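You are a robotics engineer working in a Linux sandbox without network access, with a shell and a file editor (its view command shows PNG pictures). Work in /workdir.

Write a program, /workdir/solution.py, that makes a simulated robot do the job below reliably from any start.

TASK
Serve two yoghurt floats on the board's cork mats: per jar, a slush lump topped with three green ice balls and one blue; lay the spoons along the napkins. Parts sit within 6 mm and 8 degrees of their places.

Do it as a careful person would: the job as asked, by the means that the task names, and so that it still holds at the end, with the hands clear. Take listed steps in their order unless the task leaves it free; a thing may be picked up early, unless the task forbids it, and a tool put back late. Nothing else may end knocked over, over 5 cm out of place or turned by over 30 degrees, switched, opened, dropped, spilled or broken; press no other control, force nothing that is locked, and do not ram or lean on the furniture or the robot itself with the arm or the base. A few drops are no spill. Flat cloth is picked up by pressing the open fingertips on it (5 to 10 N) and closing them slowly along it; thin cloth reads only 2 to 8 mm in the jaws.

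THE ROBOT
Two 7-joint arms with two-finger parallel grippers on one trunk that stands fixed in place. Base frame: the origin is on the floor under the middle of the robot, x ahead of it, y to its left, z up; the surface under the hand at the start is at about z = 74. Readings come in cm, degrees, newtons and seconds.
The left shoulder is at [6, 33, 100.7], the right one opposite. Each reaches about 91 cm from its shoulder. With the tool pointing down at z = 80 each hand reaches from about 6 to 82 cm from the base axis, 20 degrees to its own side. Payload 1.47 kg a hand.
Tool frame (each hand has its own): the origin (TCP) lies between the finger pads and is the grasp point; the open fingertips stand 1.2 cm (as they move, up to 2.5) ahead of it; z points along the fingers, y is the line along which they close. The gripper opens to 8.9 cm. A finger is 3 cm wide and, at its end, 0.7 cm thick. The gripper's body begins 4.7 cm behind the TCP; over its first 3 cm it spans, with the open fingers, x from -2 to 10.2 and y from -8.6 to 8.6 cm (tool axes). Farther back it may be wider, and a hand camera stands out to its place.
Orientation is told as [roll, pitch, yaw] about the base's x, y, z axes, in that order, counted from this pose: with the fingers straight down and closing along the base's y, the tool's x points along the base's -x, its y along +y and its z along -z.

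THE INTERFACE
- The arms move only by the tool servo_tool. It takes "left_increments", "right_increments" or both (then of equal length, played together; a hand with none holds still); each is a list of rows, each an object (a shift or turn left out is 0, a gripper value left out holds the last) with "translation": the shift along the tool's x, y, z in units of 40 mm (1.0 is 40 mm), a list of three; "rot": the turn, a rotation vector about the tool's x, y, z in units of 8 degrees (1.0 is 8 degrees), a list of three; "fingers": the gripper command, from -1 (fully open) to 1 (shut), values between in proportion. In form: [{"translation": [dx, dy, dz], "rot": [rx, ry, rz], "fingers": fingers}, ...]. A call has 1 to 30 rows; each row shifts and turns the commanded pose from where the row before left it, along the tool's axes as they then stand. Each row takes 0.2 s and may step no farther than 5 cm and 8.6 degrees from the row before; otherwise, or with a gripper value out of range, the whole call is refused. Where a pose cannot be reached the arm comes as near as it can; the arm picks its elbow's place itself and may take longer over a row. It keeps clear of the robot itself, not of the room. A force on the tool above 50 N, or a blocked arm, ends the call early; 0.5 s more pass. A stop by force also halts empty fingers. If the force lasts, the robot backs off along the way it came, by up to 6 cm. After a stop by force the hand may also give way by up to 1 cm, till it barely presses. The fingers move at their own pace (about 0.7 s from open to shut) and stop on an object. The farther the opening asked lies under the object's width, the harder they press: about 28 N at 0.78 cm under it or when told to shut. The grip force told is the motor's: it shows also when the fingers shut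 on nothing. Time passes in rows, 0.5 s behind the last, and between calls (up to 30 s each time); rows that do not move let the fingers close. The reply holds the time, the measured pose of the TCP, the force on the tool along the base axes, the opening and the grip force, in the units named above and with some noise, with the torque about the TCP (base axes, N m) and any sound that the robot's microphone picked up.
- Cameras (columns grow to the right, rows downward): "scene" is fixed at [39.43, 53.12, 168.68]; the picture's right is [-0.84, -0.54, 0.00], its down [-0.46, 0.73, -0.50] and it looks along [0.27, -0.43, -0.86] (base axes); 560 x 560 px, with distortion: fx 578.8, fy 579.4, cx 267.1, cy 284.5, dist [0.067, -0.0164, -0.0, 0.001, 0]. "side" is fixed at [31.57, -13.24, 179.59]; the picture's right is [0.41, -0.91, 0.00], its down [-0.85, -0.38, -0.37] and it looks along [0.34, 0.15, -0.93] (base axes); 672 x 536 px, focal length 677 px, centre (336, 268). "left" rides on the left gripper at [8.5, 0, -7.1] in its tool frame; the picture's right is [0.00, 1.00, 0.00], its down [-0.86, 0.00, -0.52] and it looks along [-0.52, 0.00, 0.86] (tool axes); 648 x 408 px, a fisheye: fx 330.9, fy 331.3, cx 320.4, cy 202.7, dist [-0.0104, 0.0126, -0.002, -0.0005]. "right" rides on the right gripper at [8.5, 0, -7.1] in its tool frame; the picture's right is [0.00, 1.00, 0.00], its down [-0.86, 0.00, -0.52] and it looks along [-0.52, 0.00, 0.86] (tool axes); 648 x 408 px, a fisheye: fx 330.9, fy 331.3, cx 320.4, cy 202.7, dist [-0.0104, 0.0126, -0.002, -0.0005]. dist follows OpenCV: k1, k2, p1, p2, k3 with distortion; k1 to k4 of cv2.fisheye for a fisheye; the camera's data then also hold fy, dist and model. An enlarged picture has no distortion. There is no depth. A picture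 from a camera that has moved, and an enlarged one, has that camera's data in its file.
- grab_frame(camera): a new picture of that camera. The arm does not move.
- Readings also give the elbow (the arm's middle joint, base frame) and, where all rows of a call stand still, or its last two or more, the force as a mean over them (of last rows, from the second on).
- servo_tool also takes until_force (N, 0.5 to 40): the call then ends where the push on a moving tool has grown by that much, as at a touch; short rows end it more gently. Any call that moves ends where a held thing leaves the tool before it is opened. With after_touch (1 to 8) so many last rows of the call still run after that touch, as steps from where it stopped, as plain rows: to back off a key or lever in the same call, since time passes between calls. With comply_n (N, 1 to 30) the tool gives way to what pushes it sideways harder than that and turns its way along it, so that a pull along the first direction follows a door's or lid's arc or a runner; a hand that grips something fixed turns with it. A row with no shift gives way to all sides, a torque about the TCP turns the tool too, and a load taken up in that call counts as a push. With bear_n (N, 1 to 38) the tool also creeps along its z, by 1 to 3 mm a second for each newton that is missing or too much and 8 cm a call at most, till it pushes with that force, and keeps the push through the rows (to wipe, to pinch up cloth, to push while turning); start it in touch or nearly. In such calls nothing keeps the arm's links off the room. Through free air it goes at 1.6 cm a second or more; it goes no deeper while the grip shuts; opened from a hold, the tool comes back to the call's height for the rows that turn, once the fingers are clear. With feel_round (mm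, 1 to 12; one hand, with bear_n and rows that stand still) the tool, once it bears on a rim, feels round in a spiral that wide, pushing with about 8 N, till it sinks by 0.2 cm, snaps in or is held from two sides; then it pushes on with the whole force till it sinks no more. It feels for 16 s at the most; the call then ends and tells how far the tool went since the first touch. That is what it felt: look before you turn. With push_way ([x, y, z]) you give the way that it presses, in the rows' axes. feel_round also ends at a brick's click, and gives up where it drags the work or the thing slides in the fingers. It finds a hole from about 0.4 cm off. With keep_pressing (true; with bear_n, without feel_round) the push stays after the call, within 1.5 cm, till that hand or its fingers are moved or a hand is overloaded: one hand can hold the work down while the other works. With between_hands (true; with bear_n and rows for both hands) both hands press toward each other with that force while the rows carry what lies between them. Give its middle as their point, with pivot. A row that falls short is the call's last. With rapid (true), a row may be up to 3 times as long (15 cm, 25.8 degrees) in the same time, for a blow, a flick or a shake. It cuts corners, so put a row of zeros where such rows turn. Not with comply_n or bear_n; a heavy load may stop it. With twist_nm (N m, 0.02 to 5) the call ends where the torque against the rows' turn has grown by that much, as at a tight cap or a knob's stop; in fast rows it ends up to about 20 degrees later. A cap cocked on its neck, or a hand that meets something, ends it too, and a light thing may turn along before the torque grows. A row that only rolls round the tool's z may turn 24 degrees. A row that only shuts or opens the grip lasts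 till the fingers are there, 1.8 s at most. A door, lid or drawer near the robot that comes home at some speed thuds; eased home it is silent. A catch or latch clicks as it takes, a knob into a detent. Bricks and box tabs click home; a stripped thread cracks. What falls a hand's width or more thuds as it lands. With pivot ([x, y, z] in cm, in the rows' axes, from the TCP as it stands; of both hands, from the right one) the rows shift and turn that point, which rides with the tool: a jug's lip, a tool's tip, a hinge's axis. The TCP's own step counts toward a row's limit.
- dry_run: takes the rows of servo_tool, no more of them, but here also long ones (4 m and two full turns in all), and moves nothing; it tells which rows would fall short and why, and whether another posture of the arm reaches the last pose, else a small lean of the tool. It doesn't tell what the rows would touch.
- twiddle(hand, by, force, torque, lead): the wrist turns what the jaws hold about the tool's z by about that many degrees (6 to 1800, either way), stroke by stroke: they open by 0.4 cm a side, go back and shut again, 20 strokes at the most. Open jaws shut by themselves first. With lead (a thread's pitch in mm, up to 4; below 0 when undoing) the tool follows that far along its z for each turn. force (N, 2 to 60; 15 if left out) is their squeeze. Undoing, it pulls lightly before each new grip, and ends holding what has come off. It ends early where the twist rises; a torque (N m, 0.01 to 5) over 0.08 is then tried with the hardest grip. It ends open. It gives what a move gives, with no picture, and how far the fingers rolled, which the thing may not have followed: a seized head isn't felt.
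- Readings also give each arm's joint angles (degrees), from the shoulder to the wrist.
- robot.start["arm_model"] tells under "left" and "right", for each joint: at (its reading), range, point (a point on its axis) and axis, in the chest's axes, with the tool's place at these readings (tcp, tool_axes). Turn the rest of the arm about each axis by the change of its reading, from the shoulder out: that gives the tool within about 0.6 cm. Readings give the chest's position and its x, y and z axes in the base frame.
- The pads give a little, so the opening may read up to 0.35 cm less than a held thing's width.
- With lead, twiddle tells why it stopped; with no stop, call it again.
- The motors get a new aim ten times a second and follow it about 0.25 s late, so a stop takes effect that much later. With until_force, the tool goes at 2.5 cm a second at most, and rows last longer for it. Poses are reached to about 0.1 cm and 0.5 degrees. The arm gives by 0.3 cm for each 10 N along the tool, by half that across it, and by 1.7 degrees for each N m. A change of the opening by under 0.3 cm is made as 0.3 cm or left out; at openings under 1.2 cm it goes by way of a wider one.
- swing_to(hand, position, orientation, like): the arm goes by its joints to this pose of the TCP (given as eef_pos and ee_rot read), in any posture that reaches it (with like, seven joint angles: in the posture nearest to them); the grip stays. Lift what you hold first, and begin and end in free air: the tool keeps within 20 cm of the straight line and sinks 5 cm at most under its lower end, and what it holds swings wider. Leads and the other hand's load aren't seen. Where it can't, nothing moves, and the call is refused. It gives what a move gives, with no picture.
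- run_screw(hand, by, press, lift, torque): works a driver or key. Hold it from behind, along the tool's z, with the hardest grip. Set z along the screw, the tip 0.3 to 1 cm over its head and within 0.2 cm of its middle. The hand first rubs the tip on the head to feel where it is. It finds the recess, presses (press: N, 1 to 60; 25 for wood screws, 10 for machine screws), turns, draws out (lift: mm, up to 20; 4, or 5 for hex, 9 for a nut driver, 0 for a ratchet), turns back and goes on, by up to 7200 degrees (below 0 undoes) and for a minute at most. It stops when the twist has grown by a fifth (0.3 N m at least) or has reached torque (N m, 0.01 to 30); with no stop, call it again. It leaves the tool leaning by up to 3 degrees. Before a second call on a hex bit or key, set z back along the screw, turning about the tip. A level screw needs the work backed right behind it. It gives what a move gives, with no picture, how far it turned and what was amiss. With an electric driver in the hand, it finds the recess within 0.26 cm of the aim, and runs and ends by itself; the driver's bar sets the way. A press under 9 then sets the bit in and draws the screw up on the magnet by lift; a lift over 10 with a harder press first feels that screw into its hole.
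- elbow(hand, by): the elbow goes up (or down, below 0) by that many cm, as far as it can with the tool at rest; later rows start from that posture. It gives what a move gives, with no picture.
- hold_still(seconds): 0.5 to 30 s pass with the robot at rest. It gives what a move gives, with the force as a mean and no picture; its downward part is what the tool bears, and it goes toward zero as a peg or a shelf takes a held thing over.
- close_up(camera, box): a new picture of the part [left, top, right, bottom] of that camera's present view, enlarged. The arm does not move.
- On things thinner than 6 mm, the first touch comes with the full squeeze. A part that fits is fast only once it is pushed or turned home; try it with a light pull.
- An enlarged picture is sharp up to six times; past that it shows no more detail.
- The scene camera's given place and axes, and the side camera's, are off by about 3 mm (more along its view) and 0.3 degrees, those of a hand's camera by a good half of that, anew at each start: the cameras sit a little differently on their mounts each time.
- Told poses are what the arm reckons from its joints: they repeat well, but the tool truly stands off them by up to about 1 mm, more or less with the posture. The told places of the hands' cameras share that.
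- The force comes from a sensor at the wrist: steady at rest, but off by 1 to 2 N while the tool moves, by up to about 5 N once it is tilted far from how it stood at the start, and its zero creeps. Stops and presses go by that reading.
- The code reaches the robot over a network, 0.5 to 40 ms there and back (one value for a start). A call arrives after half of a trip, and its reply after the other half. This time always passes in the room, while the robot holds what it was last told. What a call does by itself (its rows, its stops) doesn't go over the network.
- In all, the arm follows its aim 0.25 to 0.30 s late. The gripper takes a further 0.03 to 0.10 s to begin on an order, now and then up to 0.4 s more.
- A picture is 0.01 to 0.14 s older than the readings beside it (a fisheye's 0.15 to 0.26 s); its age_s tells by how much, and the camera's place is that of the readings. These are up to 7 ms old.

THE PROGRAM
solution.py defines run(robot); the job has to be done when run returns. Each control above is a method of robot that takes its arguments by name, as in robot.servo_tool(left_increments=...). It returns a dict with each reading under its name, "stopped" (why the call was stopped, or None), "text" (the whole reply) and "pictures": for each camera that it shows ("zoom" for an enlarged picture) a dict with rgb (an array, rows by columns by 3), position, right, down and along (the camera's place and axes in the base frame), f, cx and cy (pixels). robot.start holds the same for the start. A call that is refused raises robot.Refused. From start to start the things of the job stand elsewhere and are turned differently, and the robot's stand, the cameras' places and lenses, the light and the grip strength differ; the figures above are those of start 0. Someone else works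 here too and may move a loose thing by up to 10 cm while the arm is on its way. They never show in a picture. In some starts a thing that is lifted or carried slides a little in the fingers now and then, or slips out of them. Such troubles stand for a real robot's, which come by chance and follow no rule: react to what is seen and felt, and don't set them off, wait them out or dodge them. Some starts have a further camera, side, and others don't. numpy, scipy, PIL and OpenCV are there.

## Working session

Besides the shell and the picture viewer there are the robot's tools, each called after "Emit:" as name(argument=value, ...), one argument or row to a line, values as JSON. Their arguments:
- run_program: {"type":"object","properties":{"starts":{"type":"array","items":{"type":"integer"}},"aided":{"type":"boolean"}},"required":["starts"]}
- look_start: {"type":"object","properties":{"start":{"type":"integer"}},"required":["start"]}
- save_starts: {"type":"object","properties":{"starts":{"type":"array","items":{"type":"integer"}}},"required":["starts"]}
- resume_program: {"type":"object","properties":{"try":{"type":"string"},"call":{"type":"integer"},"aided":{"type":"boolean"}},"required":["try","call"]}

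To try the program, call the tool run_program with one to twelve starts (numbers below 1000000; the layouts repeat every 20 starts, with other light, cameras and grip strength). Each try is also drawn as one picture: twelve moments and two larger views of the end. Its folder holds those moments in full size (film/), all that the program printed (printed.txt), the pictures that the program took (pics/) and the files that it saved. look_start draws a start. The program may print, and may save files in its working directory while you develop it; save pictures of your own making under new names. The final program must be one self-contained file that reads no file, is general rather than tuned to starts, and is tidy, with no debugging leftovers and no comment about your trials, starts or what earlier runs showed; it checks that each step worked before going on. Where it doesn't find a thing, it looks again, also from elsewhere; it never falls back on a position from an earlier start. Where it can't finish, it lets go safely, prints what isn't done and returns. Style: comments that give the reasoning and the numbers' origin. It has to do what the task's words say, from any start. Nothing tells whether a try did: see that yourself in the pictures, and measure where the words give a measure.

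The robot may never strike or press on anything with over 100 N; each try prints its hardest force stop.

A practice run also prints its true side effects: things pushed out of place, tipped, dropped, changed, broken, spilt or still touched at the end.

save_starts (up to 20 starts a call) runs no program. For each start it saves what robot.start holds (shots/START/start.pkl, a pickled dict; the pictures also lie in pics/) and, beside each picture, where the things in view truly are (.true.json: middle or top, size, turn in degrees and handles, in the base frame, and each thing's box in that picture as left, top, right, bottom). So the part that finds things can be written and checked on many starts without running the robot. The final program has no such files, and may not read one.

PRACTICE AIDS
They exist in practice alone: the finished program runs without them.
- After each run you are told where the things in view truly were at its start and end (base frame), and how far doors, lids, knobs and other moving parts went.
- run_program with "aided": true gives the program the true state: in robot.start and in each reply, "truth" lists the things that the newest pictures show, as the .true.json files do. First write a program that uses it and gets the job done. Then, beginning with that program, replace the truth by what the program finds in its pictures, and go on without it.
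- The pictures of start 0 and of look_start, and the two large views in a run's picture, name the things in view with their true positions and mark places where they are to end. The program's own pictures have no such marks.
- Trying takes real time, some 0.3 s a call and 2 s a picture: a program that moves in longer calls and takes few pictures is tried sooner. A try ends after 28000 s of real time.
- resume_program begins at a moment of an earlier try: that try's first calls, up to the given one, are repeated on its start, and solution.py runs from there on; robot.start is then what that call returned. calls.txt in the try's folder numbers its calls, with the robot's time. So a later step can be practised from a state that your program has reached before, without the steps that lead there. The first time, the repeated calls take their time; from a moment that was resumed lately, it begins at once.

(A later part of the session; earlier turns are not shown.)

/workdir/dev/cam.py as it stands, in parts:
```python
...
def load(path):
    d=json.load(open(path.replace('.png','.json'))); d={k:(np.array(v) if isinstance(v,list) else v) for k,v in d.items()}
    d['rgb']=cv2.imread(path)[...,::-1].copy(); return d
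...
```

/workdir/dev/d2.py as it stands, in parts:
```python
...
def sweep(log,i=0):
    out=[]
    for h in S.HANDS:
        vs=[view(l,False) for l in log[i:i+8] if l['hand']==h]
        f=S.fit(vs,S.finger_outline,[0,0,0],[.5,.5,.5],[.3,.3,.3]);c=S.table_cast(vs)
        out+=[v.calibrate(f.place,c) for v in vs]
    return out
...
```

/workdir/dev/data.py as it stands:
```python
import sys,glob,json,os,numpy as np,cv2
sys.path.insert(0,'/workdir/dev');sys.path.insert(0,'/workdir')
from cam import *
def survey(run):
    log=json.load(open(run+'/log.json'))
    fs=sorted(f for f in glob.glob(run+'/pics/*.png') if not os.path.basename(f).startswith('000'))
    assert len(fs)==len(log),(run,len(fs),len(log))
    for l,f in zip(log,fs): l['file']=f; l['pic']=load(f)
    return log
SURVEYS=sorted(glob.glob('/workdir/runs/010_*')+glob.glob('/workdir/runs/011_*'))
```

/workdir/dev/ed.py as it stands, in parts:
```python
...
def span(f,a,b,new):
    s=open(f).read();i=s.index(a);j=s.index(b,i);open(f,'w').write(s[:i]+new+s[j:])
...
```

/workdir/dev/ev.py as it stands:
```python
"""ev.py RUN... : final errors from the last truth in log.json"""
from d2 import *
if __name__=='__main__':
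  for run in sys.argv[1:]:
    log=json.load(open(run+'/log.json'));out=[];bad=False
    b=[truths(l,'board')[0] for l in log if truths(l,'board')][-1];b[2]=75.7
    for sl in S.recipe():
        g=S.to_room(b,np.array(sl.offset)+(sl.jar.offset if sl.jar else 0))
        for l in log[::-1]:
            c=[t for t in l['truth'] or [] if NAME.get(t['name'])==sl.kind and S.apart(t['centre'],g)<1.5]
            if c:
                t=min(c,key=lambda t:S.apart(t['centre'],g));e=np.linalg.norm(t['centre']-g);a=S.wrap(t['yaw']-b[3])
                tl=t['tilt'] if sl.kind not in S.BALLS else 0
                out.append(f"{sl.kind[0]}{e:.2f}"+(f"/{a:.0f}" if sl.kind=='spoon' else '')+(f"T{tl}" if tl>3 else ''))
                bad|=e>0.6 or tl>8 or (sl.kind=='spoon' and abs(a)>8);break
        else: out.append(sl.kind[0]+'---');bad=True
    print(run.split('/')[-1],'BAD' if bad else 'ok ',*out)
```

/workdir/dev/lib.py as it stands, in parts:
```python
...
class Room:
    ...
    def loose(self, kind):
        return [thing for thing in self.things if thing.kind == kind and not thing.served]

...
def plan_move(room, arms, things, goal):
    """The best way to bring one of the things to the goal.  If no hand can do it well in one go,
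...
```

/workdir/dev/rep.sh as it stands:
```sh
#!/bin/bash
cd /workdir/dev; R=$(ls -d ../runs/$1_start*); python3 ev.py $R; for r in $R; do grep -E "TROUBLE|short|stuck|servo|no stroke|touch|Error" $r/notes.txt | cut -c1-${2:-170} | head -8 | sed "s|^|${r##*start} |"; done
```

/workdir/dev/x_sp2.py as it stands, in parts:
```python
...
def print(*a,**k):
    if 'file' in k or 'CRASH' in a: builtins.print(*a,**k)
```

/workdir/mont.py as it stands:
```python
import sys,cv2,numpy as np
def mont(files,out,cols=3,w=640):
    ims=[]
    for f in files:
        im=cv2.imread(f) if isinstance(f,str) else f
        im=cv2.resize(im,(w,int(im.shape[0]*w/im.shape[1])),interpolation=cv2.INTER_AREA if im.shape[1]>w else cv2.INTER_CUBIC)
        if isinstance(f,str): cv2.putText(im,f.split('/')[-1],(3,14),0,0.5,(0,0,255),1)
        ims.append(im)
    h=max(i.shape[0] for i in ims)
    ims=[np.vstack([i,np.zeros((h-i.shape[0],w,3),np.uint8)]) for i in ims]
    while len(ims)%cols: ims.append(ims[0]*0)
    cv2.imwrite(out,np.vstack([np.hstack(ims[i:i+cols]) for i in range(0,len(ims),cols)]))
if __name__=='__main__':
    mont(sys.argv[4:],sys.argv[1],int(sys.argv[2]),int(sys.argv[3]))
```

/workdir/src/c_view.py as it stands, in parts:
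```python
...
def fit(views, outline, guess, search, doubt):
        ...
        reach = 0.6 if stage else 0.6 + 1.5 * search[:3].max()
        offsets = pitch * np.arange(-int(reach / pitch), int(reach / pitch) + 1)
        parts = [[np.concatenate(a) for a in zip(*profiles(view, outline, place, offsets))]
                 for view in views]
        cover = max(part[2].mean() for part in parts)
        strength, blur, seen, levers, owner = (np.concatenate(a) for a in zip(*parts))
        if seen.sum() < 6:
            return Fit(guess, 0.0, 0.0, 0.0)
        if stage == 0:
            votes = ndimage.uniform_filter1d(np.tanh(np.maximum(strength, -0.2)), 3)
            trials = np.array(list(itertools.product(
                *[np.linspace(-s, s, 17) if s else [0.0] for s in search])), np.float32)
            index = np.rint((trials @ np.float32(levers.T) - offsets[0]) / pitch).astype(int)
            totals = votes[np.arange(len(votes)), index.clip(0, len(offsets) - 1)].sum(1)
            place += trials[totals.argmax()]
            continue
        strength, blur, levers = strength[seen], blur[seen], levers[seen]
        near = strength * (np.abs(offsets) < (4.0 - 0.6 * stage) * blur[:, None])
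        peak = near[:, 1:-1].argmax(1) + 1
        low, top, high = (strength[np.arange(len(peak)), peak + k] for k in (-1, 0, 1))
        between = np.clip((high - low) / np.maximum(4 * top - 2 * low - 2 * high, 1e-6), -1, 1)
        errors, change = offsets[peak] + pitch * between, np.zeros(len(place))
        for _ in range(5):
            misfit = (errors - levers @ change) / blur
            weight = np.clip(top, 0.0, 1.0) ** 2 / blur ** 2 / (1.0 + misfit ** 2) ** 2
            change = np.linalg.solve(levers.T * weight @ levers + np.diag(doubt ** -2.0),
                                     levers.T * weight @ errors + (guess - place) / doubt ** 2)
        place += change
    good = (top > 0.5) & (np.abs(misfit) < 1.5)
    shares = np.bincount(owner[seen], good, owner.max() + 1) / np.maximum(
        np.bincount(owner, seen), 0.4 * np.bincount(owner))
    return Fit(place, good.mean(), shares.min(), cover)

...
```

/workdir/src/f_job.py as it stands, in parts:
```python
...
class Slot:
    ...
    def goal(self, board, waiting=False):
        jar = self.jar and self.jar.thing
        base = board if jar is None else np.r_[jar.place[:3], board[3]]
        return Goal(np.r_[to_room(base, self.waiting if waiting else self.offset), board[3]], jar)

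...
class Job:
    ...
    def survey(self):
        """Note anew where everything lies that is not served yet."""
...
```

Emit:
run_program(
  starts=[951,972,993,1014,1035,1056,1077,1098,1119,1130,1142,1164],
  aided=true,
)

```text
start 951: the program ran to its end; ended at 1278 s after 847 calls; force stops 0; side effects: none; picture: runs/060_start951/film.png
truly, at the start (base frame, cm): serving board middle [69.4, 17.4, 74.9], turned -84.0 degrees; glass jar middle [52.7, 23.5, 78.6], turned -166.0 degrees; slush lump middle [53.4, 51.0, 75.7], turned -59.0 degrees; float spoon middle [80.8, -5.4, 76.1], turned -75.0 degrees; green ice ball middle [69.1, -3.5, 75.2], turned 161.0 degrees; green ice ball middle [47.1, -22.6, 75.2], turned 86.0 degrees; green ice ball middle [41.4, -27.9, 75.2], turned -56.0 degrees; blue ice ball middle [36.3, -7.7, 75.2], turned 85.0 degrees; glass jar middle [78.3, 53.2, 78.6], turned 117.0 degrees; slush lump middle [57.5, 44.1, 75.7], turned -59.0 degrees; float spoon middle [82.1, -10.4, 76.1], turned -75.0 degrees; green ice ball middle [73.1, -25.3, 75.2], turned 169.0 degrees; green ice ball middle [47.8, 14.2, 75.2], turned 138.0 degrees; green ice ball middle [41.2, 7.6, 75.2], turned 51.0 degrees; blue ice ball middle [49.0, 8.7, 75.2], turned -100.0 degrees; ice ball mould middle [55.5, -14.0, 74.4], turned -90.0 degrees
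truly, at the end (base frame, cm): serving board middle [69.4, 17.4, 74.9], turned -84.0 degrees; glass jar middle [68.4, 28.4, 79.8], turned -152.0 degrees; slush lump middle [69.7, 12.6, 79.9], turned -86.0 degrees; float spoon middle [70.8, 4.5, 76.2], turned -84.0 degrees; green ice ball middle [71.3, 11.5, 82.4], turned 174.0 degrees; green ice ball middle [70.9, 13.9, 82.4], turned 70.0 degrees; green ice ball middle [67.0, 29.6, 82.4], turned 3.0 degrees; blue ice ball middle [68.8, 11.4, 82.4], turned 130.0 degrees; glass jar middle [69.8, 12.5, 79.8], turned 86.0 degrees; slush lump middle [68.3, 28.4, 79.9], turned -40.0 degrees; float spoon middle [69.2, 20.4, 76.2], turned -84.0 degrees; green ice ball middle [68.4, 13.7, 82.4], turned -158.0 degrees; green ice ball middle [69.7, 27.3, 82.4], turned 162.0 degrees; green ice ball middle [69.4, 29.7, 82.4], turned 81.0 degrees; blue ice ball middle [67.4, 27.2, 82.4], turned -70.0 degrees; slush dish middle [55.4, 47.6, 74.4], turned -59.0 degrees
Looking again: the spoon is not in the fingers.
Both floats are served.

start 972: the program ran to its end; ended at 1072 s after 741 calls; force stops 0; side effects: none; picture: runs/060_start972/film.png
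truly, at the start (base frame, cm): serving board middle [57.4, 9.2, 74.9], turned -89.0 degrees; glass jar middle [69.5, 44.5, 78.6], turned 18.0 degrees; slush lump middle [51.1, 41.1, 75.7], turned -77.0 degrees; float spoon middle [74.1, -17.9, 76.1], turned -100.0 degrees; green ice ball middle [50.3, -38.1, 75.2], turned 30.0 degrees; green ice ball middle [45.1, 2.3, 75.2], turned -161.0 degrees; green ice ball middle [35.6, -13.9, 75.2], turned -80.0 degrees; blue ice ball middle [46.5, -8.1, 75.2], turned 145.0 degrees; glass jar middle [76.6, 8.5, 78.6], turned 176.0 degrees; slush lump middle [52.9, 33.3, 75.7], turned -77.0 degrees; float spoon middle [73.2, -23.1, 76.1], turned -100.0 degrees; green ice ball middle [69.3, 4.1, 75.2], turned 179.0 degrees; green ice ball middle [38.6, 9.1, 75.2], turned -172.0 degrees; green ice ball middle [74.9, -7.1, 75.2], turned 71.0 degrees; blue ice ball middle [41.9, -20.0, 75.2], turned 99.0 degrees; ice ball mould middle [55.5, -19.0, 74.4], turned -90.0 degrees
truly, at the end (base frame, cm): serving board middle [57.4, 9.2, 74.9], turned -89.0 degrees; glass jar middle [57.1, 20.2, 79.8], turned -12.0 degrees; slush lump middle [57.6, 4.3, 79.9], turned -125.0 degrees; float spoon middle [57.8, -3.7, 76.2], turned -89.0 degrees; green ice ball middle [58.7, 5.6, 82.4], turned 61.0 degrees; green ice ball middle [55.8, 21.7, 82.4], turned -134.0 degrees; green ice ball middle [58.4, 21.5, 82.4], turned -36.0 degrees; blue ice ball middle [56.5, 3.1, 82.4], turned 130.0 degrees; glass jar middle [57.5, 4.3, 79.8], turned 174.0 degrees; slush lump middle [57.2, 20.3, 79.9], turned -48.0 degrees; float spoon middle [57.5, 12.3, 76.2], turned -89.0 degrees; green ice ball middle [58.9, 3.1, 82.4], turned 162.0 degrees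; green ice ball middle [58.5, 19.0, 82.4], turned -161.0 degrees; green ice ball middle [56.3, 5.8, 82.4], turned 84.0 degrees; blue ice ball middle [56.1, 19.1, 82.4], turned 144.0 degrees; slush dish middle [52.0, 37.2, 74.4], turned -77.0 degrees
Looking again: the jar is not where it was.
Looking again: the green is not where it was.
Both floats are served.

start 993: the program ran to its end; ended at 972 s after 651 calls; force stops 0; side effects: none; picture: runs/060_start993/film.png
truly, at the start (base frame, cm): serving board middle [62.4, 3.9, 74.9], turned -84.0 degrees; glass jar middle [76.4, 41.9, 78.6], turned 97.0 degrees; slush lump middle [44.4, 35.1, 75.7], turned -76.0 degrees; float spoon middle [71.1, -21.4, 76.1], turned -90.0 degrees; green ice ball middle [77.7, 10.8, 75.2], turned -175.0 degrees; green ice ball middle [46.6, 9.1, 75.2], turned 91.0 degrees; green ice ball middle [66.1, -32.6, 75.2], turned -20.0 degrees; blue ice ball middle [76.4, -8.0, 75.2], turned -89.0 degrees; glass jar middle [69.7, 27.4, 78.6], turned 7.0 degrees; slush lump middle [46.4, 27.3, 75.7], turned -76.0 degrees; float spoon middle [71.1, -26.6, 76.1], turned -90.0 degrees; green ice ball middle [44.4, -3.2, 75.2], turned 63.0 degrees; green ice ball middle [75.0, -16.0, 75.2], turned 109.0 degrees; green ice ball middle [77.5, 0.8, 75.2], turned 55.0 degrees; blue ice ball middle [84.5, -25.3, 75.2], turned -120.0 degrees; slush dish middle [45.4, 31.2, 74.4], turned -76.0 degrees
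truly, at the end (base frame, cm): serving board middle [62.4, 3.9, 74.9], turned -84.0 degrees; glass jar middle [62.9, -1.1, 79.8], turned 67.0 degrees; slush lump middle [63.0, -1.0, 79.9], turned -111.0 degrees; float spoon middle [62.2, 6.9, 76.2], turned -84.0 degrees; green ice ball middle [59.8, 16.2, 82.4], turned -176.0 degrees; green ice ball middle [62.5, 16.4, 82.4], turned 107.0 degrees; green ice ball middle [64.1, 0.3, 82.4], turned 13.0 degrees; blue ice ball middle [60.1, 13.5, 82.4], turned -59.0 degrees; glass jar middle [61.3, 14.9, 79.8], turned -9.0 degrees; slush lump middle [61.5, 14.9, 79.9], turned -65.0 degrees; float spoon middle [63.9, -9.0, 76.2], turned -84.0 degrees; green ice ball middle [62.6, 13.8, 82.4], turned 94.0 degrees; green ice ball middle [64.2, -2.2, 82.4], turned 92.0 degrees; green ice ball middle [61.6, 0.2, 82.4], turned 53.0 degrees; blue ice ball middle [61.8, -2.2, 82.4], turned -90.0 degrees; slush dish middle [45.4, 31.2, 74.4], turned -76.0 degrees
Both floats are served.

start 1014: the program ran to its end; ended at 1011 s after 670 calls; force stops 0; side effects: none; picture: runs/060_start1014/film.png
truly, at the start (base frame, cm): serving board middle [56.5, 8.9, 74.9], turned 0.0 degrees; glass jar middle [72.3, 36.0, 78.6], turned -90.0 degrees; slush lump middle [58.6, 30.6, 75.7], turned -82.0 degrees; float spoon middle [77.5, -26.5, 76.1], turned -77.0 degrees; green ice ball middle [63.7, -9.4, 75.2], turned -178.0 degrees; green ice ball middle [37.0, -38.3, 75.2], turned 30.0 degrees; green ice ball middle [76.3, -20.1, 75.2], turned 32.0 degrees; blue ice ball middle [38.2, -32.8, 75.2], turned 59.0 degrees; glass jar middle [78.6, 23.4, 78.6], turned 50.0 degrees; slush lump middle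 [59.8, 22.7, 75.7], turned -82.0 degrees; float spoon middle [78.7, -31.5, 76.1], turned -77.0 degrees; green ice ball middle [80.2, -8.7, 75.2], turned -130.0 degrees; green ice ball middle [69.8, -42.5, 75.2], turned -46.0 degrees; green ice ball middle [52.6, -40.0, 75.2], turned -51.0 degrees; blue ice ball middle [78.8, -3.7, 75.2], turned 67.0 degrees; slush dish middle [59.2, 26.6, 74.4], turned -82.0 degrees
truly, at the end (base frame, cm): serving board middle [56.5, 8.9, 74.9], turned 0.0 degrees; glass jar middle [45.4, 8.8, 79.8], turned -120.0 degrees; slush lump middle [61.5, 8.8, 79.9], turned -103.0 degrees; float spoon middle [53.6, 9.1, 76.2], turned 0.0 degrees; green ice ball middle [46.6, 10.1, 82.4], turned -150.0 degrees; green ice ball middle [60.1, 10.2, 82.4], turned 91.0 degrees; green ice ball middle [62.8, 10.3, 82.4], turned 40.0 degrees; blue ice ball middle [46.5, 7.7, 82.4], turned 90.0 degrees; glass jar middle [61.5, 8.8, 79.8], turned 34.0 degrees; slush lump middle [45.4, 8.9, 79.9], turned -97.0 degrees; float spoon middle [69.5, 9.2, 76.2], turned 1.0 degrees; green ice ball middle [60.2, 7.4, 82.4], turned -73.0 degrees; green ice ball middle [44.2, 10.1, 82.4], turned 13.0 degrees; green ice ball middle [44.2, 7.5, 82.4], turned -17.0 degrees; blue ice ball middle [62.7, 7.9, 82.4], turned 85.0 degrees; ice ball mould middle [60.5, -29.0, 74.4], turned -90.0 degrees
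Both floats are served.

start 1035: the program did not end by itself; ended at 38 s after 28 calls; force stops 0; side effects: none; picture: runs/060_start1035/film.png
truly, at the start (base frame, cm): serving board middle [49.3, 8.9, 74.9], turned 0.0 degrees; glass jar middle [75.4, 11.9, 78.6], turned -124.0 degrees; slush lump middle [49.7, 34.0, 75.7], turned -92.0 degrees; float spoon middle [74.4, -25.3, 76.1], turned -84.0 degrees; green ice ball middle [43.9, -34.7, 75.2], turned -177.0 degrees; green ice ball middle [61.6, -3.0, 75.2], turned -167.0 degrees; green ice ball middle [57.3, -15.8, 75.2], turned -176.0 degrees; blue ice ball middle [39.8, -18.6, 75.2], turned -88.0 degrees; glass jar middle [76.6, -11.9, 78.6], turned 58.0 degrees; slush lump middle [49.5, 26.0, 75.7], turned -92.0 degrees; float spoon middle [75.0, -30.4, 76.1], turned -84.0 degrees; green ice ball middle [50.3, -9.2, 75.2], turned -11.0 degrees; green ice ball middle [62.8, -12.8, 75.2], turned -153.0 degrees; green ice ball middle [47.6, -41.5, 75.2], turned -50.0 degrees; blue ice ball middle [67.5, -13.1, 75.2], turned 12.0 degrees; slush dish middle [49.6, 30.0, 74.4], turned -92.0 degrees
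truly, at the end (base frame, cm): serving board middle [49.3, 8.9, 74.9], turned 0.0 degrees; glass jar middle [75.4, 11.9, 78.6], turned -124.0 degrees; slush lump middle [49.7, 34.0, 75.7], turned -92.0 degrees; float spoon middle [74.4, -25.3, 76.1], turned -84.0 degrees; green ice ball middle [43.9, -34.7, 75.2], turned -177.0 degrees; green ice ball middle [61.6, -3.0, 75.2], turned -167.0 degrees; green ice ball middle [57.3, -15.8, 75.2], turned -176.0 degrees; blue ice ball middle [39.8, -18.6, 75.2], turned -88.0 degrees; glass jar middle [76.6, -11.9, 78.6], turned 58.0 degrees; slush lump middle [49.5, 26.0, 75.7], turned -92.0 degrees; float spoon middle [75.0, -30.4, 76.1], turned -84.0 degrees; green ice ball middle [50.3, -9.2, 75.2], turned -11.0 degrees; green ice ball middle [62.8, -12.8, 75.2], turned -153.0 degrees; green ice ball middle [47.6, -41.5, 75.2], turned -50.0 degrees; blue ice ball middle [67.5, -13.1, 75.2], turned 12.0 degrees; ice ball mould middle [55.5, -29.0, 74.4], turned -90.0 degrees

start 1056: the program ran to its end; ended at 1156 s after 733 calls; force stops 0; side effects: none; picture: runs/060_start1056/film.png
truly, at the start (base frame, cm): serving board middle [68.3, 15.8, 74.9], turned 99.0 degrees; glass jar middle [44.8, 20.2, 78.6], turned 125.0 degrees; slush lump middle [56.4, 50.4, 75.7], turned -101.0 degrees; float spoon middle [75.3, -12.2, 76.1], turned -99.0 degrees; green ice ball middle [81.6, 7.4, 75.2], turned 65.0 degrees; green ice ball middle [41.7, -17.7, 75.2], turned 72.0 degrees; green ice ball middle [84.3, -6.8, 75.2], turned -112.0 degrees; blue ice ball middle [49.8, 1.8, 75.2], turned -23.0 degrees; glass jar middle [76.1, 42.6, 78.6], turned 10.0 degrees; slush lump middle [55.0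, 42.5, 75.7], turned -101.0 degrees; float spoon middle [74.5, -17.4, 76.1], turned -99.0 degrees; green ice ball middle [51.6, -17.8, 75.2], turned 46.0 degrees; green ice ball middle [51.5, -24.5, 75.2], turned -35.0 degrees; green ice ball middle [69.9, -28.0, 75.2], turned -143.0 degrees; blue ice ball middle [78.1, -4.5, 75.2], turned 21.0 degrees; ice ball mould middle [60.5, -14.0, 74.4], turned -90.0 degrees
truly, at the end (base frame, cm): serving board middle [68.3, 15.8, 74.9], turned 99.0 degrees; glass jar middle [70.0, 4.9, 79.8], turned 110.0 degrees; slush lump middle [70.1, 5.0, 79.9], turned -168.0 degrees; float spoon middle [66.1, 28.6, 76.2], turned 100.0 degrees; green ice ball middle [68.9, 19.7, 82.4], turned 122.0 degrees; green ice ball middle [68.8, 3.6, 82.4], turned 95.0 degrees; green ice ball middle [66.0, 21.8, 82.4], turned -80.0 degrees; blue ice ball middle [71.1, 6.4, 82.4], turned -5.0 degrees; glass jar middle [67.6, 20.7, 79.8], turned -19.0 degrees; slush lump middle [67.5, 20.8, 79.9], turned -131.0 degrees; float spoon middle [68.7, 12.9, 76.2], turned 100.0 degrees; green ice ball middle [68.6, 6.1, 82.4], turned 22.0 degrees; green ice ball middle [71.4, 4.0, 82.4], turned -15.0 degrees; green ice ball middle [66.4, 19.1, 82.4], turned -81.0 degrees; blue ice ball middle [68.5, 22.0, 82.4], turned 10.0 degrees; slush dish middle [55.7, 46.5, 74.4], turned -101.0 degrees
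Both floats are served.

start 1077: the program ran to its end; ended at 1041 s after 689 calls; force stops 0; side effects: none; picture: runs/060_start1077/film.png
truly, at the start (base frame, cm): serving board middle [64.3, -7.0, 74.9], turned 5.0 degrees; glass jar middle [83.3, 30.5, 78.6], turned 162.0 degrees; slush lump middle [47.5, 26.6, 75.7], turned -51.0 degrees; float spoon middle [71.2, -31.0, 76.1], turned -110.0 degrees; green ice ball middle [77.1, -43.6, 75.2], turned -101.0 degrees; green ice ball middle [62.1, -45.6, 75.2], turned -14.0 degrees; green ice ball middle [53.1, -35.2, 75.7], turned -86.0 degrees; blue ice ball middle [78.9, -22.0, 75.2], turned -140.0 degrees; glass jar middle [76.1, 11.4, 78.6], turned 36.0 degrees; slush lump middle [52.6, 20.4, 75.7], turned -51.0 degrees; float spoon middle [69.4, -35.9, 76.1], turned -110.0 degrees; green ice ball middle [39.4, -35.2, 75.2], turned 41.0 degrees; green ice ball middle [66.8, -20.7, 75.2], turned -18.0 degrees; green ice ball middle [35.9, -45.2, 75.2], turned 19.0 degrees; blue ice ball middle [33.9, -27.9, 75.2], turned 107.0 degrees; slush dish middle [50.0, 23.5, 74.4], turned -51.0 degrees
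truly, at the end (base frame, cm): serving board middle [64.2, -8.3, 74.9], turned 4.0 degrees; glass jar middle [69.2, -7.8, 79.8], turned 132.0 degrees; slush lump middle [69.0, -7.8, 79.9], turned -90.0 degrees; float spoon middle [61.2, -8.4, 76.2], turned 5.0 degrees; green ice ball middle [70.1, -6.4, 82.4], turned -76.0 degrees; green ice ball middle [67.7, -6.6, 82.4], turned 49.0 degrees; green ice ball middle [68.0, -9.1, 82.4], turned -71.0 degrees; blue ice ball middle [70.4, -8.8, 82.4], turned -139.0 degrees; glass jar middle [53.3, -9.2, 79.8], turned -8.0 degrees; slush lump middle [53.3, -9.0, 79.9], turned -88.0 degrees; float spoon middle [77.2, -7.1, 76.2], turned 5.0 degrees; green ice ball middle [54.4, -7.6, 82.4], turned 74.0 degrees; green ice ball middle [52.0, -8.1, 82.4], turned -3.0 degrees; green ice ball middle [51.9, -10.5, 82.4], turned 73.0 degrees; blue ice ball middle [54.6, -10.1, 82.4], turned 122.0 degrees; ice ball mould middle [55.6, -33.1, 74.4], turned -90.0 degrees
Looking again: the jar slid down in the fingers.
Both floats are served.

start 1098: the program ran to its end; ended at 1036 s after 674 calls; force stops 0; side effects: none; picture: runs/060_start1098/film.png
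truly, at the start (base frame, cm): serving board middle [57.0, 5.5, 74.9], turned -87.0 degrees; glass jar middle [71.5, 3.5, 78.6], turned -80.0 degrees; slush lump middle [41.4, 31.4, 75.7], turned -100.0 degrees; float spoon middle [71.3, -19.8, 76.1], turned -88.0 degrees; green ice ball middle [43.4, -2.7, 75.2], turned -40.0 degrees; green ice ball middle [72.1, -32.9, 75.2], turned -99.0 degrees; green ice ball middle [66.6, -34.8, 75.2], turned -61.0 degrees; blue ice ball middle [32.8, -21.2, 75.2], turned 44.0 degrees; glass jar middle [62.9, 34.2, 78.6], turned -17.0 degrees; slush lump middle [40.0, 23.5, 75.7], turned -100.0 degrees; float spoon middle [71.5, -25.0, 76.1], turned -88.0 degrees; green ice ball middle [47.5, -38.8, 75.2], turned -39.0 degrees; green ice ball middle [72.9, -4.7, 75.2], turned -137.0 degrees; green ice ball middle [68.0, -6.1, 75.2], turned -91.0 degrees; blue ice ball middle [34.4, -9.1, 75.2], turned 145.0 degrees; slush dish middle [40.7, 27.4, 74.4], turned -100.0 degrees
truly, at the end (base frame, cm): serving board middle [57.0, 5.5, 74.9], turned -87.0 degrees; glass jar middle [57.2, 0.6, 79.8], turned -81.0 degrees; slush lump middle [57.2, 0.7, 79.9], turned -117.0 degrees; float spoon middle [57.8, -7.4, 76.2], turned -87.0 degrees; green ice ball middle [57.8, 17.9, 82.4], turned -10.0 degrees; green ice ball middle [57.8, 15.4, 82.4], turned -58.0 degrees; green ice ball middle [55.1, 17.7, 82.4], turned -8.0 degrees; blue ice ball middle [55.4, 15.3, 82.4], turned 90.0 degrees; glass jar middle [56.4, 16.5, 79.8], turned -33.0 degrees; slush lump middle [56.5, 16.5, 79.9], turned -73.0 degrees; float spoon middle [57.0, 8.5, 76.2], turned -87.0 degrees; green ice ball middle [58.4, 2.0, 82.4], turned 2.0 degrees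; green ice ball middle [56.0, 2.0, 82.4], turned -147.0 degrees; green ice ball middle [58.6, -0.5, 82.4], turned -79.0 degrees; blue ice ball middle [56.2, -0.5, 82.4], turned 175.0 degrees; slush dish middle [40.7, 27.4, 74.4], turned -100.0 degrees
Both floats are served.

start 1119: the program ran to its end; ended at 1040 s after 696 calls; force stops 0; side effects: none; picture: runs/060_start1119/film.png
truly, at the start (base frame, cm): serving board middle [41.1, -2.3, 74.9], turned -169.0 degrees; glass jar middle [66.2, 17.9, 78.6], turned -3.0 degrees; slush lump middle [57.1, 36.9, 75.7], turned -80.0 degrees; float spoon middle [71.1, -29.7, 76.1], turned -99.0 degrees; green ice ball middle [34.7, -35.7, 75.2], turned 11.0 degrees; green ice ball middle [76.1, -41.5, 75.2], turned 136.0 degrees; green ice ball middle [67.5, -10.8, 75.2], turned -176.0 degrees; blue ice ball middle [36.7, -22.7, 75.2], turned -46.0 degrees; glass jar middle [71.3, -2.8, 78.6], turned 92.0 degrees; slush lump middle [58.4, 29.0, 75.7], turned -80.0 degrees; float spoon middle [70.3, -34.8, 76.1], turned -99.0 degrees; green ice ball middle [60.0, -43.7, 75.2], turned 134.0 degrees; green ice ball middle [38.2, -16.7, 75.2], turned -1.0 degrees; green ice ball middle [66.4, -42.4, 75.2], turned 51.0 degrees; blue ice ball middle [45.9, -34.8, 75.2], turned 29.0 degrees; slush dish middle [57.7, 33.0, 74.4], turned -80.0 degrees
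truly, at the end (base frame, cm): serving board middle [41.1, -2.3, 74.9], turned -169.0 degrees; glass jar middle [51.9, -0.2, 79.8], turned -18.0 degrees; slush lump middle [36.1, -3.2, 79.9], turned -117.0 degrees; float spoon middle [28.4, -4.9, 76.2], turned -169.0 degrees; green ice ball middle [37.1, -1.8, 82.4], turned 29.0 degrees; green ice ball middle [35.2, -4.8, 82.4], turned -138.0 degrees; green ice ball middle [53.1, 1.3, 82.4], turned -158.0 degrees; blue ice ball middle [50.7, 0.6, 82.4], turned -17.0 degrees; glass jar middle [36.1, -3.2, 79.8], turned 107.0 degrees; slush lump middle [51.9, -0.2, 79.9], turned -46.0 degrees; float spoon middle [44.0, -1.9, 76.2], turned -169.0 degrees; green ice ball middle [50.9, -2.0, 82.4], turned 176.0 degrees; green ice ball middle [53.5, -1.4, 82.4], turned 1.0 degrees; green ice ball middle [37.7, -4.3, 82.4], turned 111.0 degrees; blue ice ball middle [34.6, -2.1, 82.4], turned 76.0 degrees; slush dish middle [57.7, 33.0, 74.4], turned -80.0 degrees
Looking again: the lump is not in the fingers.
Both floats are served.

start 1130: the program ran to its end; ended at 1039 s after 681 calls; force stops 0; side effects: none; picture: runs/060_start1130/film.png
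truly, at the start (base frame, cm): serving board middle [45.7, 7.5, 74.9], turned 162.0 degrees; glass jar middle [64.9, 30.9, 78.6], turned -108.0 degrees; slush lump middle [48.6, 40.3, 75.7], turned -89.0 degrees; float spoon middle [71.0, -20.9, 76.1], turned -108.0 degrees; green ice ball middle [77.7, -9.9, 75.2], turned -34.0 degrees; green ice ball middle [58.8, -7.6, 75.2], turned -159.0 degrees; green ice ball middle [50.6, -39.3, 75.2], turned 55.0 degrees; blue ice ball middle [69.2, -2.6, 75.2], turned 178.0 degrees; glass jar middle [72.3, 15.6, 78.6], turned 159.0 degrees; slush lump middle [48.7, 32.3, 75.7], turned -89.0 degrees; float spoon middle [69.4, -25.9, 76.1], turned -108.0 degrees; green ice ball middle [49.1, -7.9, 75.2], turned 8.0 degrees; green ice ball middle [72.5, -7.8, 75.2], turned -36.0 degrees; green ice ball middle [78.0, -32.6, 75.2], turned 129.0 degrees; blue ice ball middle [70.5, -14.1, 75.2], turned 167.0 degrees; ice ball mould middle [55.5, -24.0, 74.4], turned -90.0 degrees
truly, at the end (base frame, cm): serving board middle [45.7, 7.5, 74.9], turned 162.0 degrees; glass jar middle [56.1, 4.2, 79.8], turned -138.0 degrees; slush lump middle [56.3, 4.1, 79.9], turned -169.0 degrees; float spoon middle [48.4, 6.5, 76.2], turned 162.0 degrees; green ice ball middle [42.6, 9.9, 82.4], turned 1.0 degrees; green ice ball middle [57.8, 5.0, 82.4], turned -124.0 degrees; green ice ball middle [54.4, 3.2, 82.4], turned 99.0 degrees; blue ice ball middle [40.0, 10.6, 82.4], turned -167.0 degrees; glass jar middle [40.9, 9.1, 79.8], turned 144.0 degrees; slush lump middle [40.9, 9.2, 79.9], turned -119.0 degrees; float spoon middle [33.2, 11.5, 76.2], turned 162.0 degrees; green ice ball middle [56.9, 2.7, 82.4], turned 26.0 degrees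; green ice ball middle [41.8, 7.4, 82.4], turned -1.0 degrees; green ice ball middle [39.3, 8.1, 82.4], turned -178.0 degrees; blue ice ball middle [55.3, 5.7, 82.4], turned -177.0 degrees; slush dish middle [48.7, 36.3, 74.4], turned -89.0 degrees
Looking again: the jar is not where it was.
Both floats are served.

start 1142: the program ran to its end; ended at 1055 s after 697 calls; force stops 0; side effects: none; picture: runs/060_start1142/film.png
truly, at the start (base frame, cm): serving board middle [65.3, 1.7, 74.9], turned -178.0 degrees; glass jar middle [61.3, 22.7, 78.6], turned -52.0 degrees; slush lump middle [37.6, 32.0, 75.7], turned -77.0 degrees; float spoon middle [75.5, -23.3, 76.1], turned -91.0 degrees; green ice ball middle [77.5, -10.4, 75.2], turned 55.0 degrees; green ice ball middle [69.7, -9.8, 75.2], turned 2.0 degrees; green ice ball middle [45.1, -33.2, 75.2], turned 90.0 degrees; blue ice ball middle [44.3, -4.3, 75.2], turned 120.0 degrees; glass jar middle [74.4, 24.4, 78.6], turned -44.0 degrees; slush lump middle [39.4, 24.3, 75.7], turned -77.0 degrees; float spoon middle [75.3, -28.5, 76.1], turned -91.0 degrees; green ice ball middle [46.1, -8.8, 75.2], turned -169.0 degrees; green ice ball middle [39.4, 10.9, 75.2], turned 152.0 degrees; green ice ball middle [41.2, -19.3, 75.2], turned -64.0 degrees; blue ice ball middle [62.8, -11.1, 75.2], turned 61.0 degrees; ice ball mould middle [55.5, -24.0, 74.4], turned -90.0 degrees
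truly, at the end (base frame, cm): serving board middle [65.3, 1.7, 74.9], turned -178.0 degrees; glass jar middle [76.3, 2.0, 79.8], turned -67.0 degrees; slush lump middle [60.0, 1.6, 79.9], turned -110.0 degrees; float spoon middle [68.2, 1.7, 76.2], turned -179.0 degrees; green ice ball middle [61.3, 2.8, 82.4], turned 78.0 degrees; green ice ball middle [58.9, 0.3, 82.4], turned -1.0 degrees; green ice ball middle [61.4, 0.4, 82.4], turned 119.0 degrees; blue ice ball middle [74.9, 3.2, 82.4], turned 134.0 degrees; glass jar middle [60.2, 1.6, 79.8], turned -75.0 degrees; slush lump middle [76.2, 2.0, 79.9], turned -28.0 degrees; float spoon middle [52.3, 1.2, 76.2], turned -178.0 degrees; green ice ball middle [77.4, 3.2, 82.4], turned -122.0 degrees; green ice ball middle [77.7, 0.7, 82.4], turned 154.0 degrees; green ice ball middle [75.2, 0.7, 82.4], turned -44.0 degrees; blue ice ball middle [58.9, 2.7, 82.4], turned 75.0 degrees; slush dish middle [38.5, 28.1, 74.4], turned -77.0 degrees
Both floats are served.

start 1164: the program ran to its end; ended at 898 s after 608 calls; force stops 0; side effects: none; picture: runs/060_start1164/film.png
truly, at the start (base frame, cm): serving board middle [62.7, -0.4, 74.9], turned -3.0 degrees; glass jar middle [83.6, 37.1, 78.6], turned -130.0 degrees; slush lump middle [66.5, 35.9, 75.7], turned -98.0 degrees; float spoon middle [75.3, -20.5, 76.1], turned -87.0 degrees; green ice ball middle [54.3, -11.9, 75.2], turned 166.0 degrees; green ice ball middle [78.0, -11.7, 75.2], turned 133.0 degrees; green ice ball middle [55.8, -41.9, 75.2], turned 132.0 degrees; blue ice ball middle [47.7, -31.1, 75.2], turned 34.0 degrees; glass jar middle [78.9, 17.9, 78.6], turned -110.0 degrees; slush lump middle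 [65.4, 28.0, 75.7], turned -98.0 degrees; float spoon middle [75.6, -25.7, 76.1], turned -87.0 degrees; green ice ball middle [43.6, -22.3, 75.2], turned -130.0 degrees; green ice ball middle [40.4, -11.9, 75.2], turned -21.0 degrees; green ice ball middle [83.5, -33.4, 75.2], turned -52.0 degrees; blue ice ball middle [49.3, -25.2, 75.2], turned 14.0 degrees; slush dish middle [65.9, 31.9, 74.4], turned -98.0 degrees
truly, at the end (base frame, cm): serving board middle [62.7, -0.4, 74.9], turned -3.0 degrees; glass jar middle [67.7, -0.6, 79.8], turned -161.0 degrees; slush lump middle [51.5, 0.2, 79.9], turned -153.0 degrees; float spoon middle [59.7, -0.1, 76.2], turned -2.0 degrees; green ice ball middle [50.3, 1.4, 82.4], turned 179.0 degrees; green ice ball middle [66.2, -1.9, 82.4], turned 86.0 degrees; green ice ball middle [66.4, 0.8, 82.4], turned -177.0 degrees; blue ice ball middle [68.8, -1.8, 82.4], turned 64.0 degrees; glass jar middle [51.7, 0.2, 79.8], turned -125.0 degrees; slush lump middle [67.6, -0.4, 79.9], turned -138.0 degrees; float spoon middle [75.7, -0.8, 76.2], turned -3.0 degrees; green ice ball middle [53.0, 1.3, 82.4], turned -103.0 degrees; green ice ball middle [50.4, -1.0, 82.4], turned -30.0 degrees; green ice ball middle [69.0, 0.7, 82.4], turned -27.0 degrees; blue ice ball middle [52.7, -1.2, 82.4], turned 28.0 degrees
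Both floats are served.
```

```bash
cd /workdir; R=runs/060_start1035; ls -la $R $R/pics | head -40; cat $R/printed.txt $R/notes.txt; tail -5 $R/calls.txt
```

```text
runs/060_start1035:
total 1156
drwxr-xr-x   4 agent agent    4096 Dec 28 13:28 .
drwxr-xr-x 167 agent agent    4096 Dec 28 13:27 ..
-rw-r--r--   1 agent agent     572 Jan  1  1970 calls.txt
drwxr-xr-x   2 agent agent    4096 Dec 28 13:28 film
-rw-r--r--   1 agent agent 1047925 Jan  1  1970 film.png
-rw-r--r--   1 agent agent      24 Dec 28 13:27 notes.txt
drwxr-xr-x   2 agent agent    4096 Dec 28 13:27 pics
-rw-r--r--   1 agent agent       0 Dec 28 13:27 printed.txt
-rw-r--r--   1 agent agent  106545 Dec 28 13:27 solution.py

runs/060_start1035/pics:
total 4176
drwxr-xr-x 2 agent agent   4096 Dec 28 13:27 .
drwxr-xr-x 4 agent agent   4096 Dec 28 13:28 ..
-rw-r--r-- 1 agent agent    268 Jan  1  1970 000_left.json
-rw-r--r-- 1 agent agent 347215 Jan  1  1970 000_left.png
-rw-r--r-- 1 agent agent    270 Jan  1  1970 000_right.json
-rw-r--r-- 1 agent agent 311532 Jan  1  1970 000_right.png
-rw-r--r-- 1 agent agent    271 Jan  1  1970 000_scene.json
-rw-r--r-- 1 agent agent 378731 Jan  1  1970 000_scene.png
-rw-r--r-- 1 agent agent    196 Jan  1  1970 000_side.json
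-rw-r--r-- 1 agent agent 554773 Jan  1  1970 000_side.png
-rw-r--r-- 1 agent agent    270 Jan  1  1970 011_left.json
-rw-r--r-- 1 agent agent 342022 Jan  1  1970 011_left.png
-rw-r--r-- 1 agent agent    273 Jan  1  1970 013_right.json
-rw-r--r-- 1 agent agent 297682 Jan  1  1970 013_right.png
-rw-r--r-- 1 agent agent    272 Jan  1  1970 017_left.json
-rw-r--r-- 1 agent agent 346279 Jan  1  1970 017_left.png
-rw-r--r-- 1 agent agent    275 Jan  1  1970 019_right.json
-rw-r--r-- 1 agent agent 313312 Jan  1  1970 019_right.png
-rw-r--r-- 1 agent agent    277 Jan  1  1970 022_left.json
-rw-r--r-- 1 agent agent 352049 Jan  1  1970 022_left.png
-rw-r--r-- 1 agent agent    277 Jan  1  1970 026_right.json
-rw-r--r-- 1 agent agent 313863 Jan  1  1970 026_right.png
-rw-r--r-- 1 agent agent    277 Jan  1  1970 029_right.json
-rw-r--r-- 1 agent agent 298906 Jan  1  1970 029_right.png
-rw-r--r-- 1 agent agent    276 Jan  1  1970 033_left.json
-rw-r--r-- 1 agent agent 341061 Jan  1  1970 033_left.png
[0 t0] clear 8.88 8.88 
24 34.2 s hold_still
25 34.2 s grab_frame
26 36.8 s servo_tool
27 37.8 s hold_still
28 37.8 s grab_frame
```

```bash
cd /workdir; free -m; cat /sys/fs/cgroup/memory.max /sys/fs/cgroup/memory.peak /sys/fs/cgroup/memory.events 2>/dev/null; dmesg 2>/dev/null | tail -5; cat runs/060_start1035/pics/011_left.json; sh dev/rep.sh 060 2>&1 | tail -3 | cut -c1-200; cd dev; cat > m1.py <<'EOF'
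from d2 import *
import resource,pickle,faulthandler;faulthandler.enable()
def rss(): return resource.getrusage(resource.RUSAGE_SELF).ru_maxrss//1024
class R: pass
r=R();r.start=pickle.load(open('/workdir/shots/15/start.pkl','rb'));job=S.Job(r);print('base',rss())
log=[]
for f in sorted(glob.glob('/workdir/runs/060_start1035/pics/0[1-9]*.png')):
    p=load(f);A=np.array([p['right'],p['down'],p['along']]).T@np.array([[0,1,0],[-.857,0,-.515],[-.515,0,.857]])
    e=S.Rotation.from_matrix(A*[1,-1,-1]).as_euler('xyz',degrees=True)
    log.append(dict(file=f,hand=f.split('_')[-1][:-4],gap=8.88,pose=np.r_[np.array(p['position'])-A@S.CAMERA,e[2],-e[1],e[0]]))
job.sweep=lambda:sweep(log,0)
for name in ('bare_table','find_card','find_board','find','find_rest'):
    def w(f,name):
        def g(*a,**k):
            t=time.time();o=f(*a,**k);print(name,'%.1fs'%(time.time()-t),rss());return o
        return g
    setattr(S,name,w(getattr(S,name),name))
job.survey();print(job.room.board,[t.kind for t in job.room.things],rss())
p=S.plan_move(job.room,job.arms,job.room.loose('jar'),job.slots[0].goal(job.room.board));print(rss())
p=S.plan_move(job.room,job.arms,job.room.loose('spoon'),job.slots[-1].goal(job.room.board));print(rss())
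EOF
python3 m1.py
```

```text
               total        used        free      shared  buff/cache   available
Mem:            3984         359        3603          13         252        3625
Swap:              0           0           0
{"position": [44.0, 37.92, 111.02], "right": [-0.0003, -1.0, 0.0029], "down": [-0.9735, 0.001, 0.229], "along": [-0.229, -0.0028, -0.9735], "f": 330.9, "cx": 320.4, "cy": 202.7, "fy": 331.3, "dist": [-0.0104, 0.0126, -0.002, -0.0005], "model": "fisheye", "age_s": 0.208}951 TROUBLE the spoon is not in the fingers
972 TROUBLE the jar is not where it was
972 TROUBLE the green is not where it was
base 99
bare_table 0.4s 284
find_card 0.5s 362
find_board 2.1s 583
find 0.3s 583
find 0.4s 583
find 0.2s 583
find 0.2s 583
find 2.9s 583
find_rest 0.3s 583
[49.33  8.81 75.72 -0.47] ['jar', 'jar', 'lump', 'lump', 'green', 'green', 'green', 'green', 'green', 'green', 'blue', 'blue', 'spoon', 'spoon'] 583
583
583
```

```bash
cd /workdir && python3 - <<'EOF'
import sys;sys.path.insert(0,'dev')
from ed import *
span(C,'''        if stage == 0:
''','''        near = strength *''','''        strength, blur, levers = strength[seen], blur[seen], levers[seen]
        if stage == 0:
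            votes = ndimage.uniform_filter1d(np.tanh(np.maximum(strength, -0.2)), 3)
            trials = np.array(list(itertools.product(
                *[np.linspace(-s, s, 17) if s else [0.0] for s in search])))
            totals = sum(np.interp(trials @ lever, offsets, row) for lever, row in zip(levers, votes))
            place += trials[totals.argmax()]
            continue
''')
EOF
sed -n '/^def fit/,/^def chain/p' src/c_view.py | sed -n 8,32p; ./build.sh dev; cd dev; python3 m1.py;  python3 ev.py ../runs/060_start{951,972,993,1014,1056,1077,1098,1119,1130,1142,1164}; grep -h -E "topple|crest|stopped|short|stuck|stroke False" ../runs/060*/notes.txt | cut -c1-150
```

```text
        offsets = pitch * np.arange(-int(reach / pitch), int(reach / pitch) + 1)
        parts = [[np.concatenate(a) for a in zip(*profiles(view, outline, place, offsets))]
                 for view in views]
        cover = max(part[2].mean() for part in parts)
        strength, blur, seen, levers, owner = (np.concatenate(a) for a in zip(*parts))
        if seen.sum() < 6:
            return Fit(guess, 0.0, 0.0, 0.0)
        strength, blur, levers = strength[seen], blur[seen], levers[seen]
        if stage == 0:
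            votes = ndimage.uniform_filter1d(np.tanh(np.maximum(strength, -0.2)), 3)
            trials = np.array(list(itertools.product(
                *[np.linspace(-s, s, 17) if s else [0.0] for s in search])))
            totals = sum(np.interp(trials @ lever, offsets, row) for lever, row in zip(levers, votes))
            place += trials[totals.argmax()]
            continue
        near = strength * (np.abs(offsets) < (4.0 - 0.6 * stage) * blur[:, None])
        peak = near[:, 1:-1].argmax(1) + 1
        low, top, high = (strength[np.arange(len(peak)), peak + k] for k in (-1, 0, 1))
        between = np.clip((high - low) / np.maximum(4 * top - 2 * low - 2 * high, 1e-6), -1, 1)
        errors, change = offsets[peak] + pitch * between, np.zeros(len(place))
        for _ in range(5):
            misfit = (errors - levers @ change) / blur
            weight = np.clip(top, 0.0, 1.0) ** 2 / blur ** 2 / (1.0 + misfit ** 2) ** 2
            change = np.linalg.solve(levers.T * weight @ levers + np.diag(doubt ** -2.0),
                                     levers.T * weight @ errors + (guess - place) / doubt ** 2)
base 98
bare_table 0.4s 284
find_card 0.4s 304
find_board 1.6s 389
find 0.3s 389
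find 0.4s 389
find 0.2s 389
find 0.2s 389
find 2.9s 389
find_rest 0.3s 389
[49.33  8.81 75.72 -0.47] ['jar', 'jar', 'lump', 'lump', 'green', 'green', 'green', 'green', 'green', 'green', 'blue', 'blue', 'spoon', 'spoon'] 389
389
389
060_start951 ok  j0.16 j0.14 l0.08 l0.28 g0.06 g0.12 g0.20 b0.31 g0.17 g0.16 g0.26 b0.32 s0.02/0 s0.06/0
060_start972 ok  j0.11 j0.10 l0.10 l0.15 g0.06 g0.05 g0.34 b0.17 g0.16 g0.20 g0.40 b0.26 s0.11/0 s0.12/0
060_start993 ok  j0.08 j0.04 l0.26 l0.11 g0.27 g0.05 g0.29 b0.06 g0.09 g0.08 g0.19 b0.22 s0.02/0 s0.05/0
060_start1014 ok  j0.14 j0.10 l0.10 l0.10 g0.08 g0.13 g0.19 b0.22 g0.19 g0.19 g0.29 b0.22 s0.14/0 s0.20/1
060_start1056 ok  j0.04 j0.09 l0.10 l0.06 g0.21 g0.15 g0.08 b0.09 g0.26 g0.13 g0.03 b0.14 s0.08/1 s0.07/1
060_start1077 ok  j0.15 j0.15 l0.10 l0.24 g0.19 g0.17 g0.23 b0.12 g0.28 g0.33 g0.17 b0.30 s0.01/1 s0.20/1
060_start1098 ok  j0.03 j0.11 l0.08 l0.20 g0.25 g0.12 g0.07 b0.17 g0.21 g0.16 g0.34 b0.29 s0.06/0 s0.08/0
060_start1119 ok  j0.00 j0.11 l0.00 l0.11 g0.29 g0.37 g0.24 b0.29 g0.11 g0.11 g0.06 b0.24 s0.10/0 s0.05/0
060_start1130 ok  j0.12 j0.07 l0.14 l0.16 g0.15 g0.25 g0.15 b0.10 g0.13 g0.19 g0.13 b0.16 s0.12/0 s0.13/0
060_start1142 ok  j0.08 j0.13 l0.13 l0.31 g0.25 g0.15 g0.17 b0.14 g0.18 g0.23 g0.18 b0.14 s0.10/-1 s0.05/0
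060_start1164 ok  j0.03 j0.06 l0.22 l0.28 g0.26 g0.03 g0.03 b0.19 g0.22 g0.21 g0.22 b0.16 s0.04/1 s0.18/0
[22 t187] topple [(191, 35.0)] (array([-78.97,   0.  ,   8.  ]), array([0.2 , 0.04, 0.  ]))
[28 t278] topple [(-13, 57.0)] (array([-102.64,    0.  ,   -8.  ]), array([-0.2 ,  0.04,  0.  ]))
   servo: stopped in row 5 (left hand): the held thing left the tool; the commanded pose is now the measured one [] 191.5
   servo: stopped in row 5 (right hand): the held thing left the tool; the commanded pose is now the measured one [] 923.2
[22 t191] topple [(283, 35.0)] (array([13.47,  0.  ,  0.  ]), array([-0.05,  0.19,  0.  ]))
```

```bash
cd /workdir; sed -n 1,22p runs/060_start1077/notes.txt | cut -c1-170; ls runs/060_start1077/film; python3 -c "
import cv2;im=cv2.imread('runs/060_start1077/film.png');print(im.shape)"
```

```text
[0 t0] clear 8.87 8.87 
   swing right [ 32. -48. 100.  -0.   0.   0.] [8.8, -41.5, -30.5, 141.8, -20.0, 76.5, -10.0]
[8 t39] survey [64.43 -6.99 75.67  5.43] [2, 2, 6, 2, 2]
[8 t39] plan jar 1 left [76.21 11.51 78.6   0.  ] 8.0 345.0 8.0 -1.16
[9 t54] board [ 0.01  0.02  0.   -0.19] 0.98 0.38
[11 t72] took [76.11 11.46 78.6   0.  ] [0.06 0.   1.04] 7.75 28.2
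TROUBLE the jar slid down in the fingers
[11 t80] clear 7.04 8.87 
[11 t92] down True [ 0.06  0.01  1.27 -0.1  -0.3  -0.4 ]
[11 t92] release [ 75.98  11.52  83.73 -15.1    7.7   -0.4 ] 6.88 23.2 [ 0.4  0.4 -1.4]
[19 t124] survey [64.28 -8.25 75.67  4.47] [2, 2, 6, 2, 2]
[19 t124] plan jar 1 left [76.95 11.78 78.6   0.  ] 16.0 345.0 16.0 -1.78
[20 t137] board [ 0.01 -0.02  0.   -0.16] 0.88 0.38
[22 t155] took [76.82 11.67 78.6   0.  ] [-0.1   0.    1.43] 7.84 28.0
[23 t171] board [ 0.03  0.02  0.01 -0.06] 0.87 0.57
[23 t176] down True [-0.   -0.07  0.02 -0.2   0.1   0.1 ]
[23 t176] release [ 53.11  -8.96  81.2  -45.2   16.1    0.1 ] 7.84 27.6 [ 0.3  0.6 -2.3]
[24 t184] board [ 0.04 -0.03  0.   -0.07] 0.95 0.39
[24 t184] check jar 1 [ 0.01 -0.1   0.02 -4.23] 0.0
[24 t184] plan jar 2 left [83.39 30.61 78.6   0.  ] 24.0 0.0 24.0 -4.0
[25 t196] board [-0.07  0.1   0.    0.04] 0.99 0.68
[27 t215] took [83.28 30.58 78.6   0.  ] [-0.03  0.    1.77] 7.72 27.8
00_0s.png
01_50s.png
02_86s.png
03_123s.png
04_181s.png
05_255s.png
06_326s.png
07_451s.png
08_626s.png
09_770s.png
10_905s.png
11_1041s.png
(1000, 1280, 3)
```

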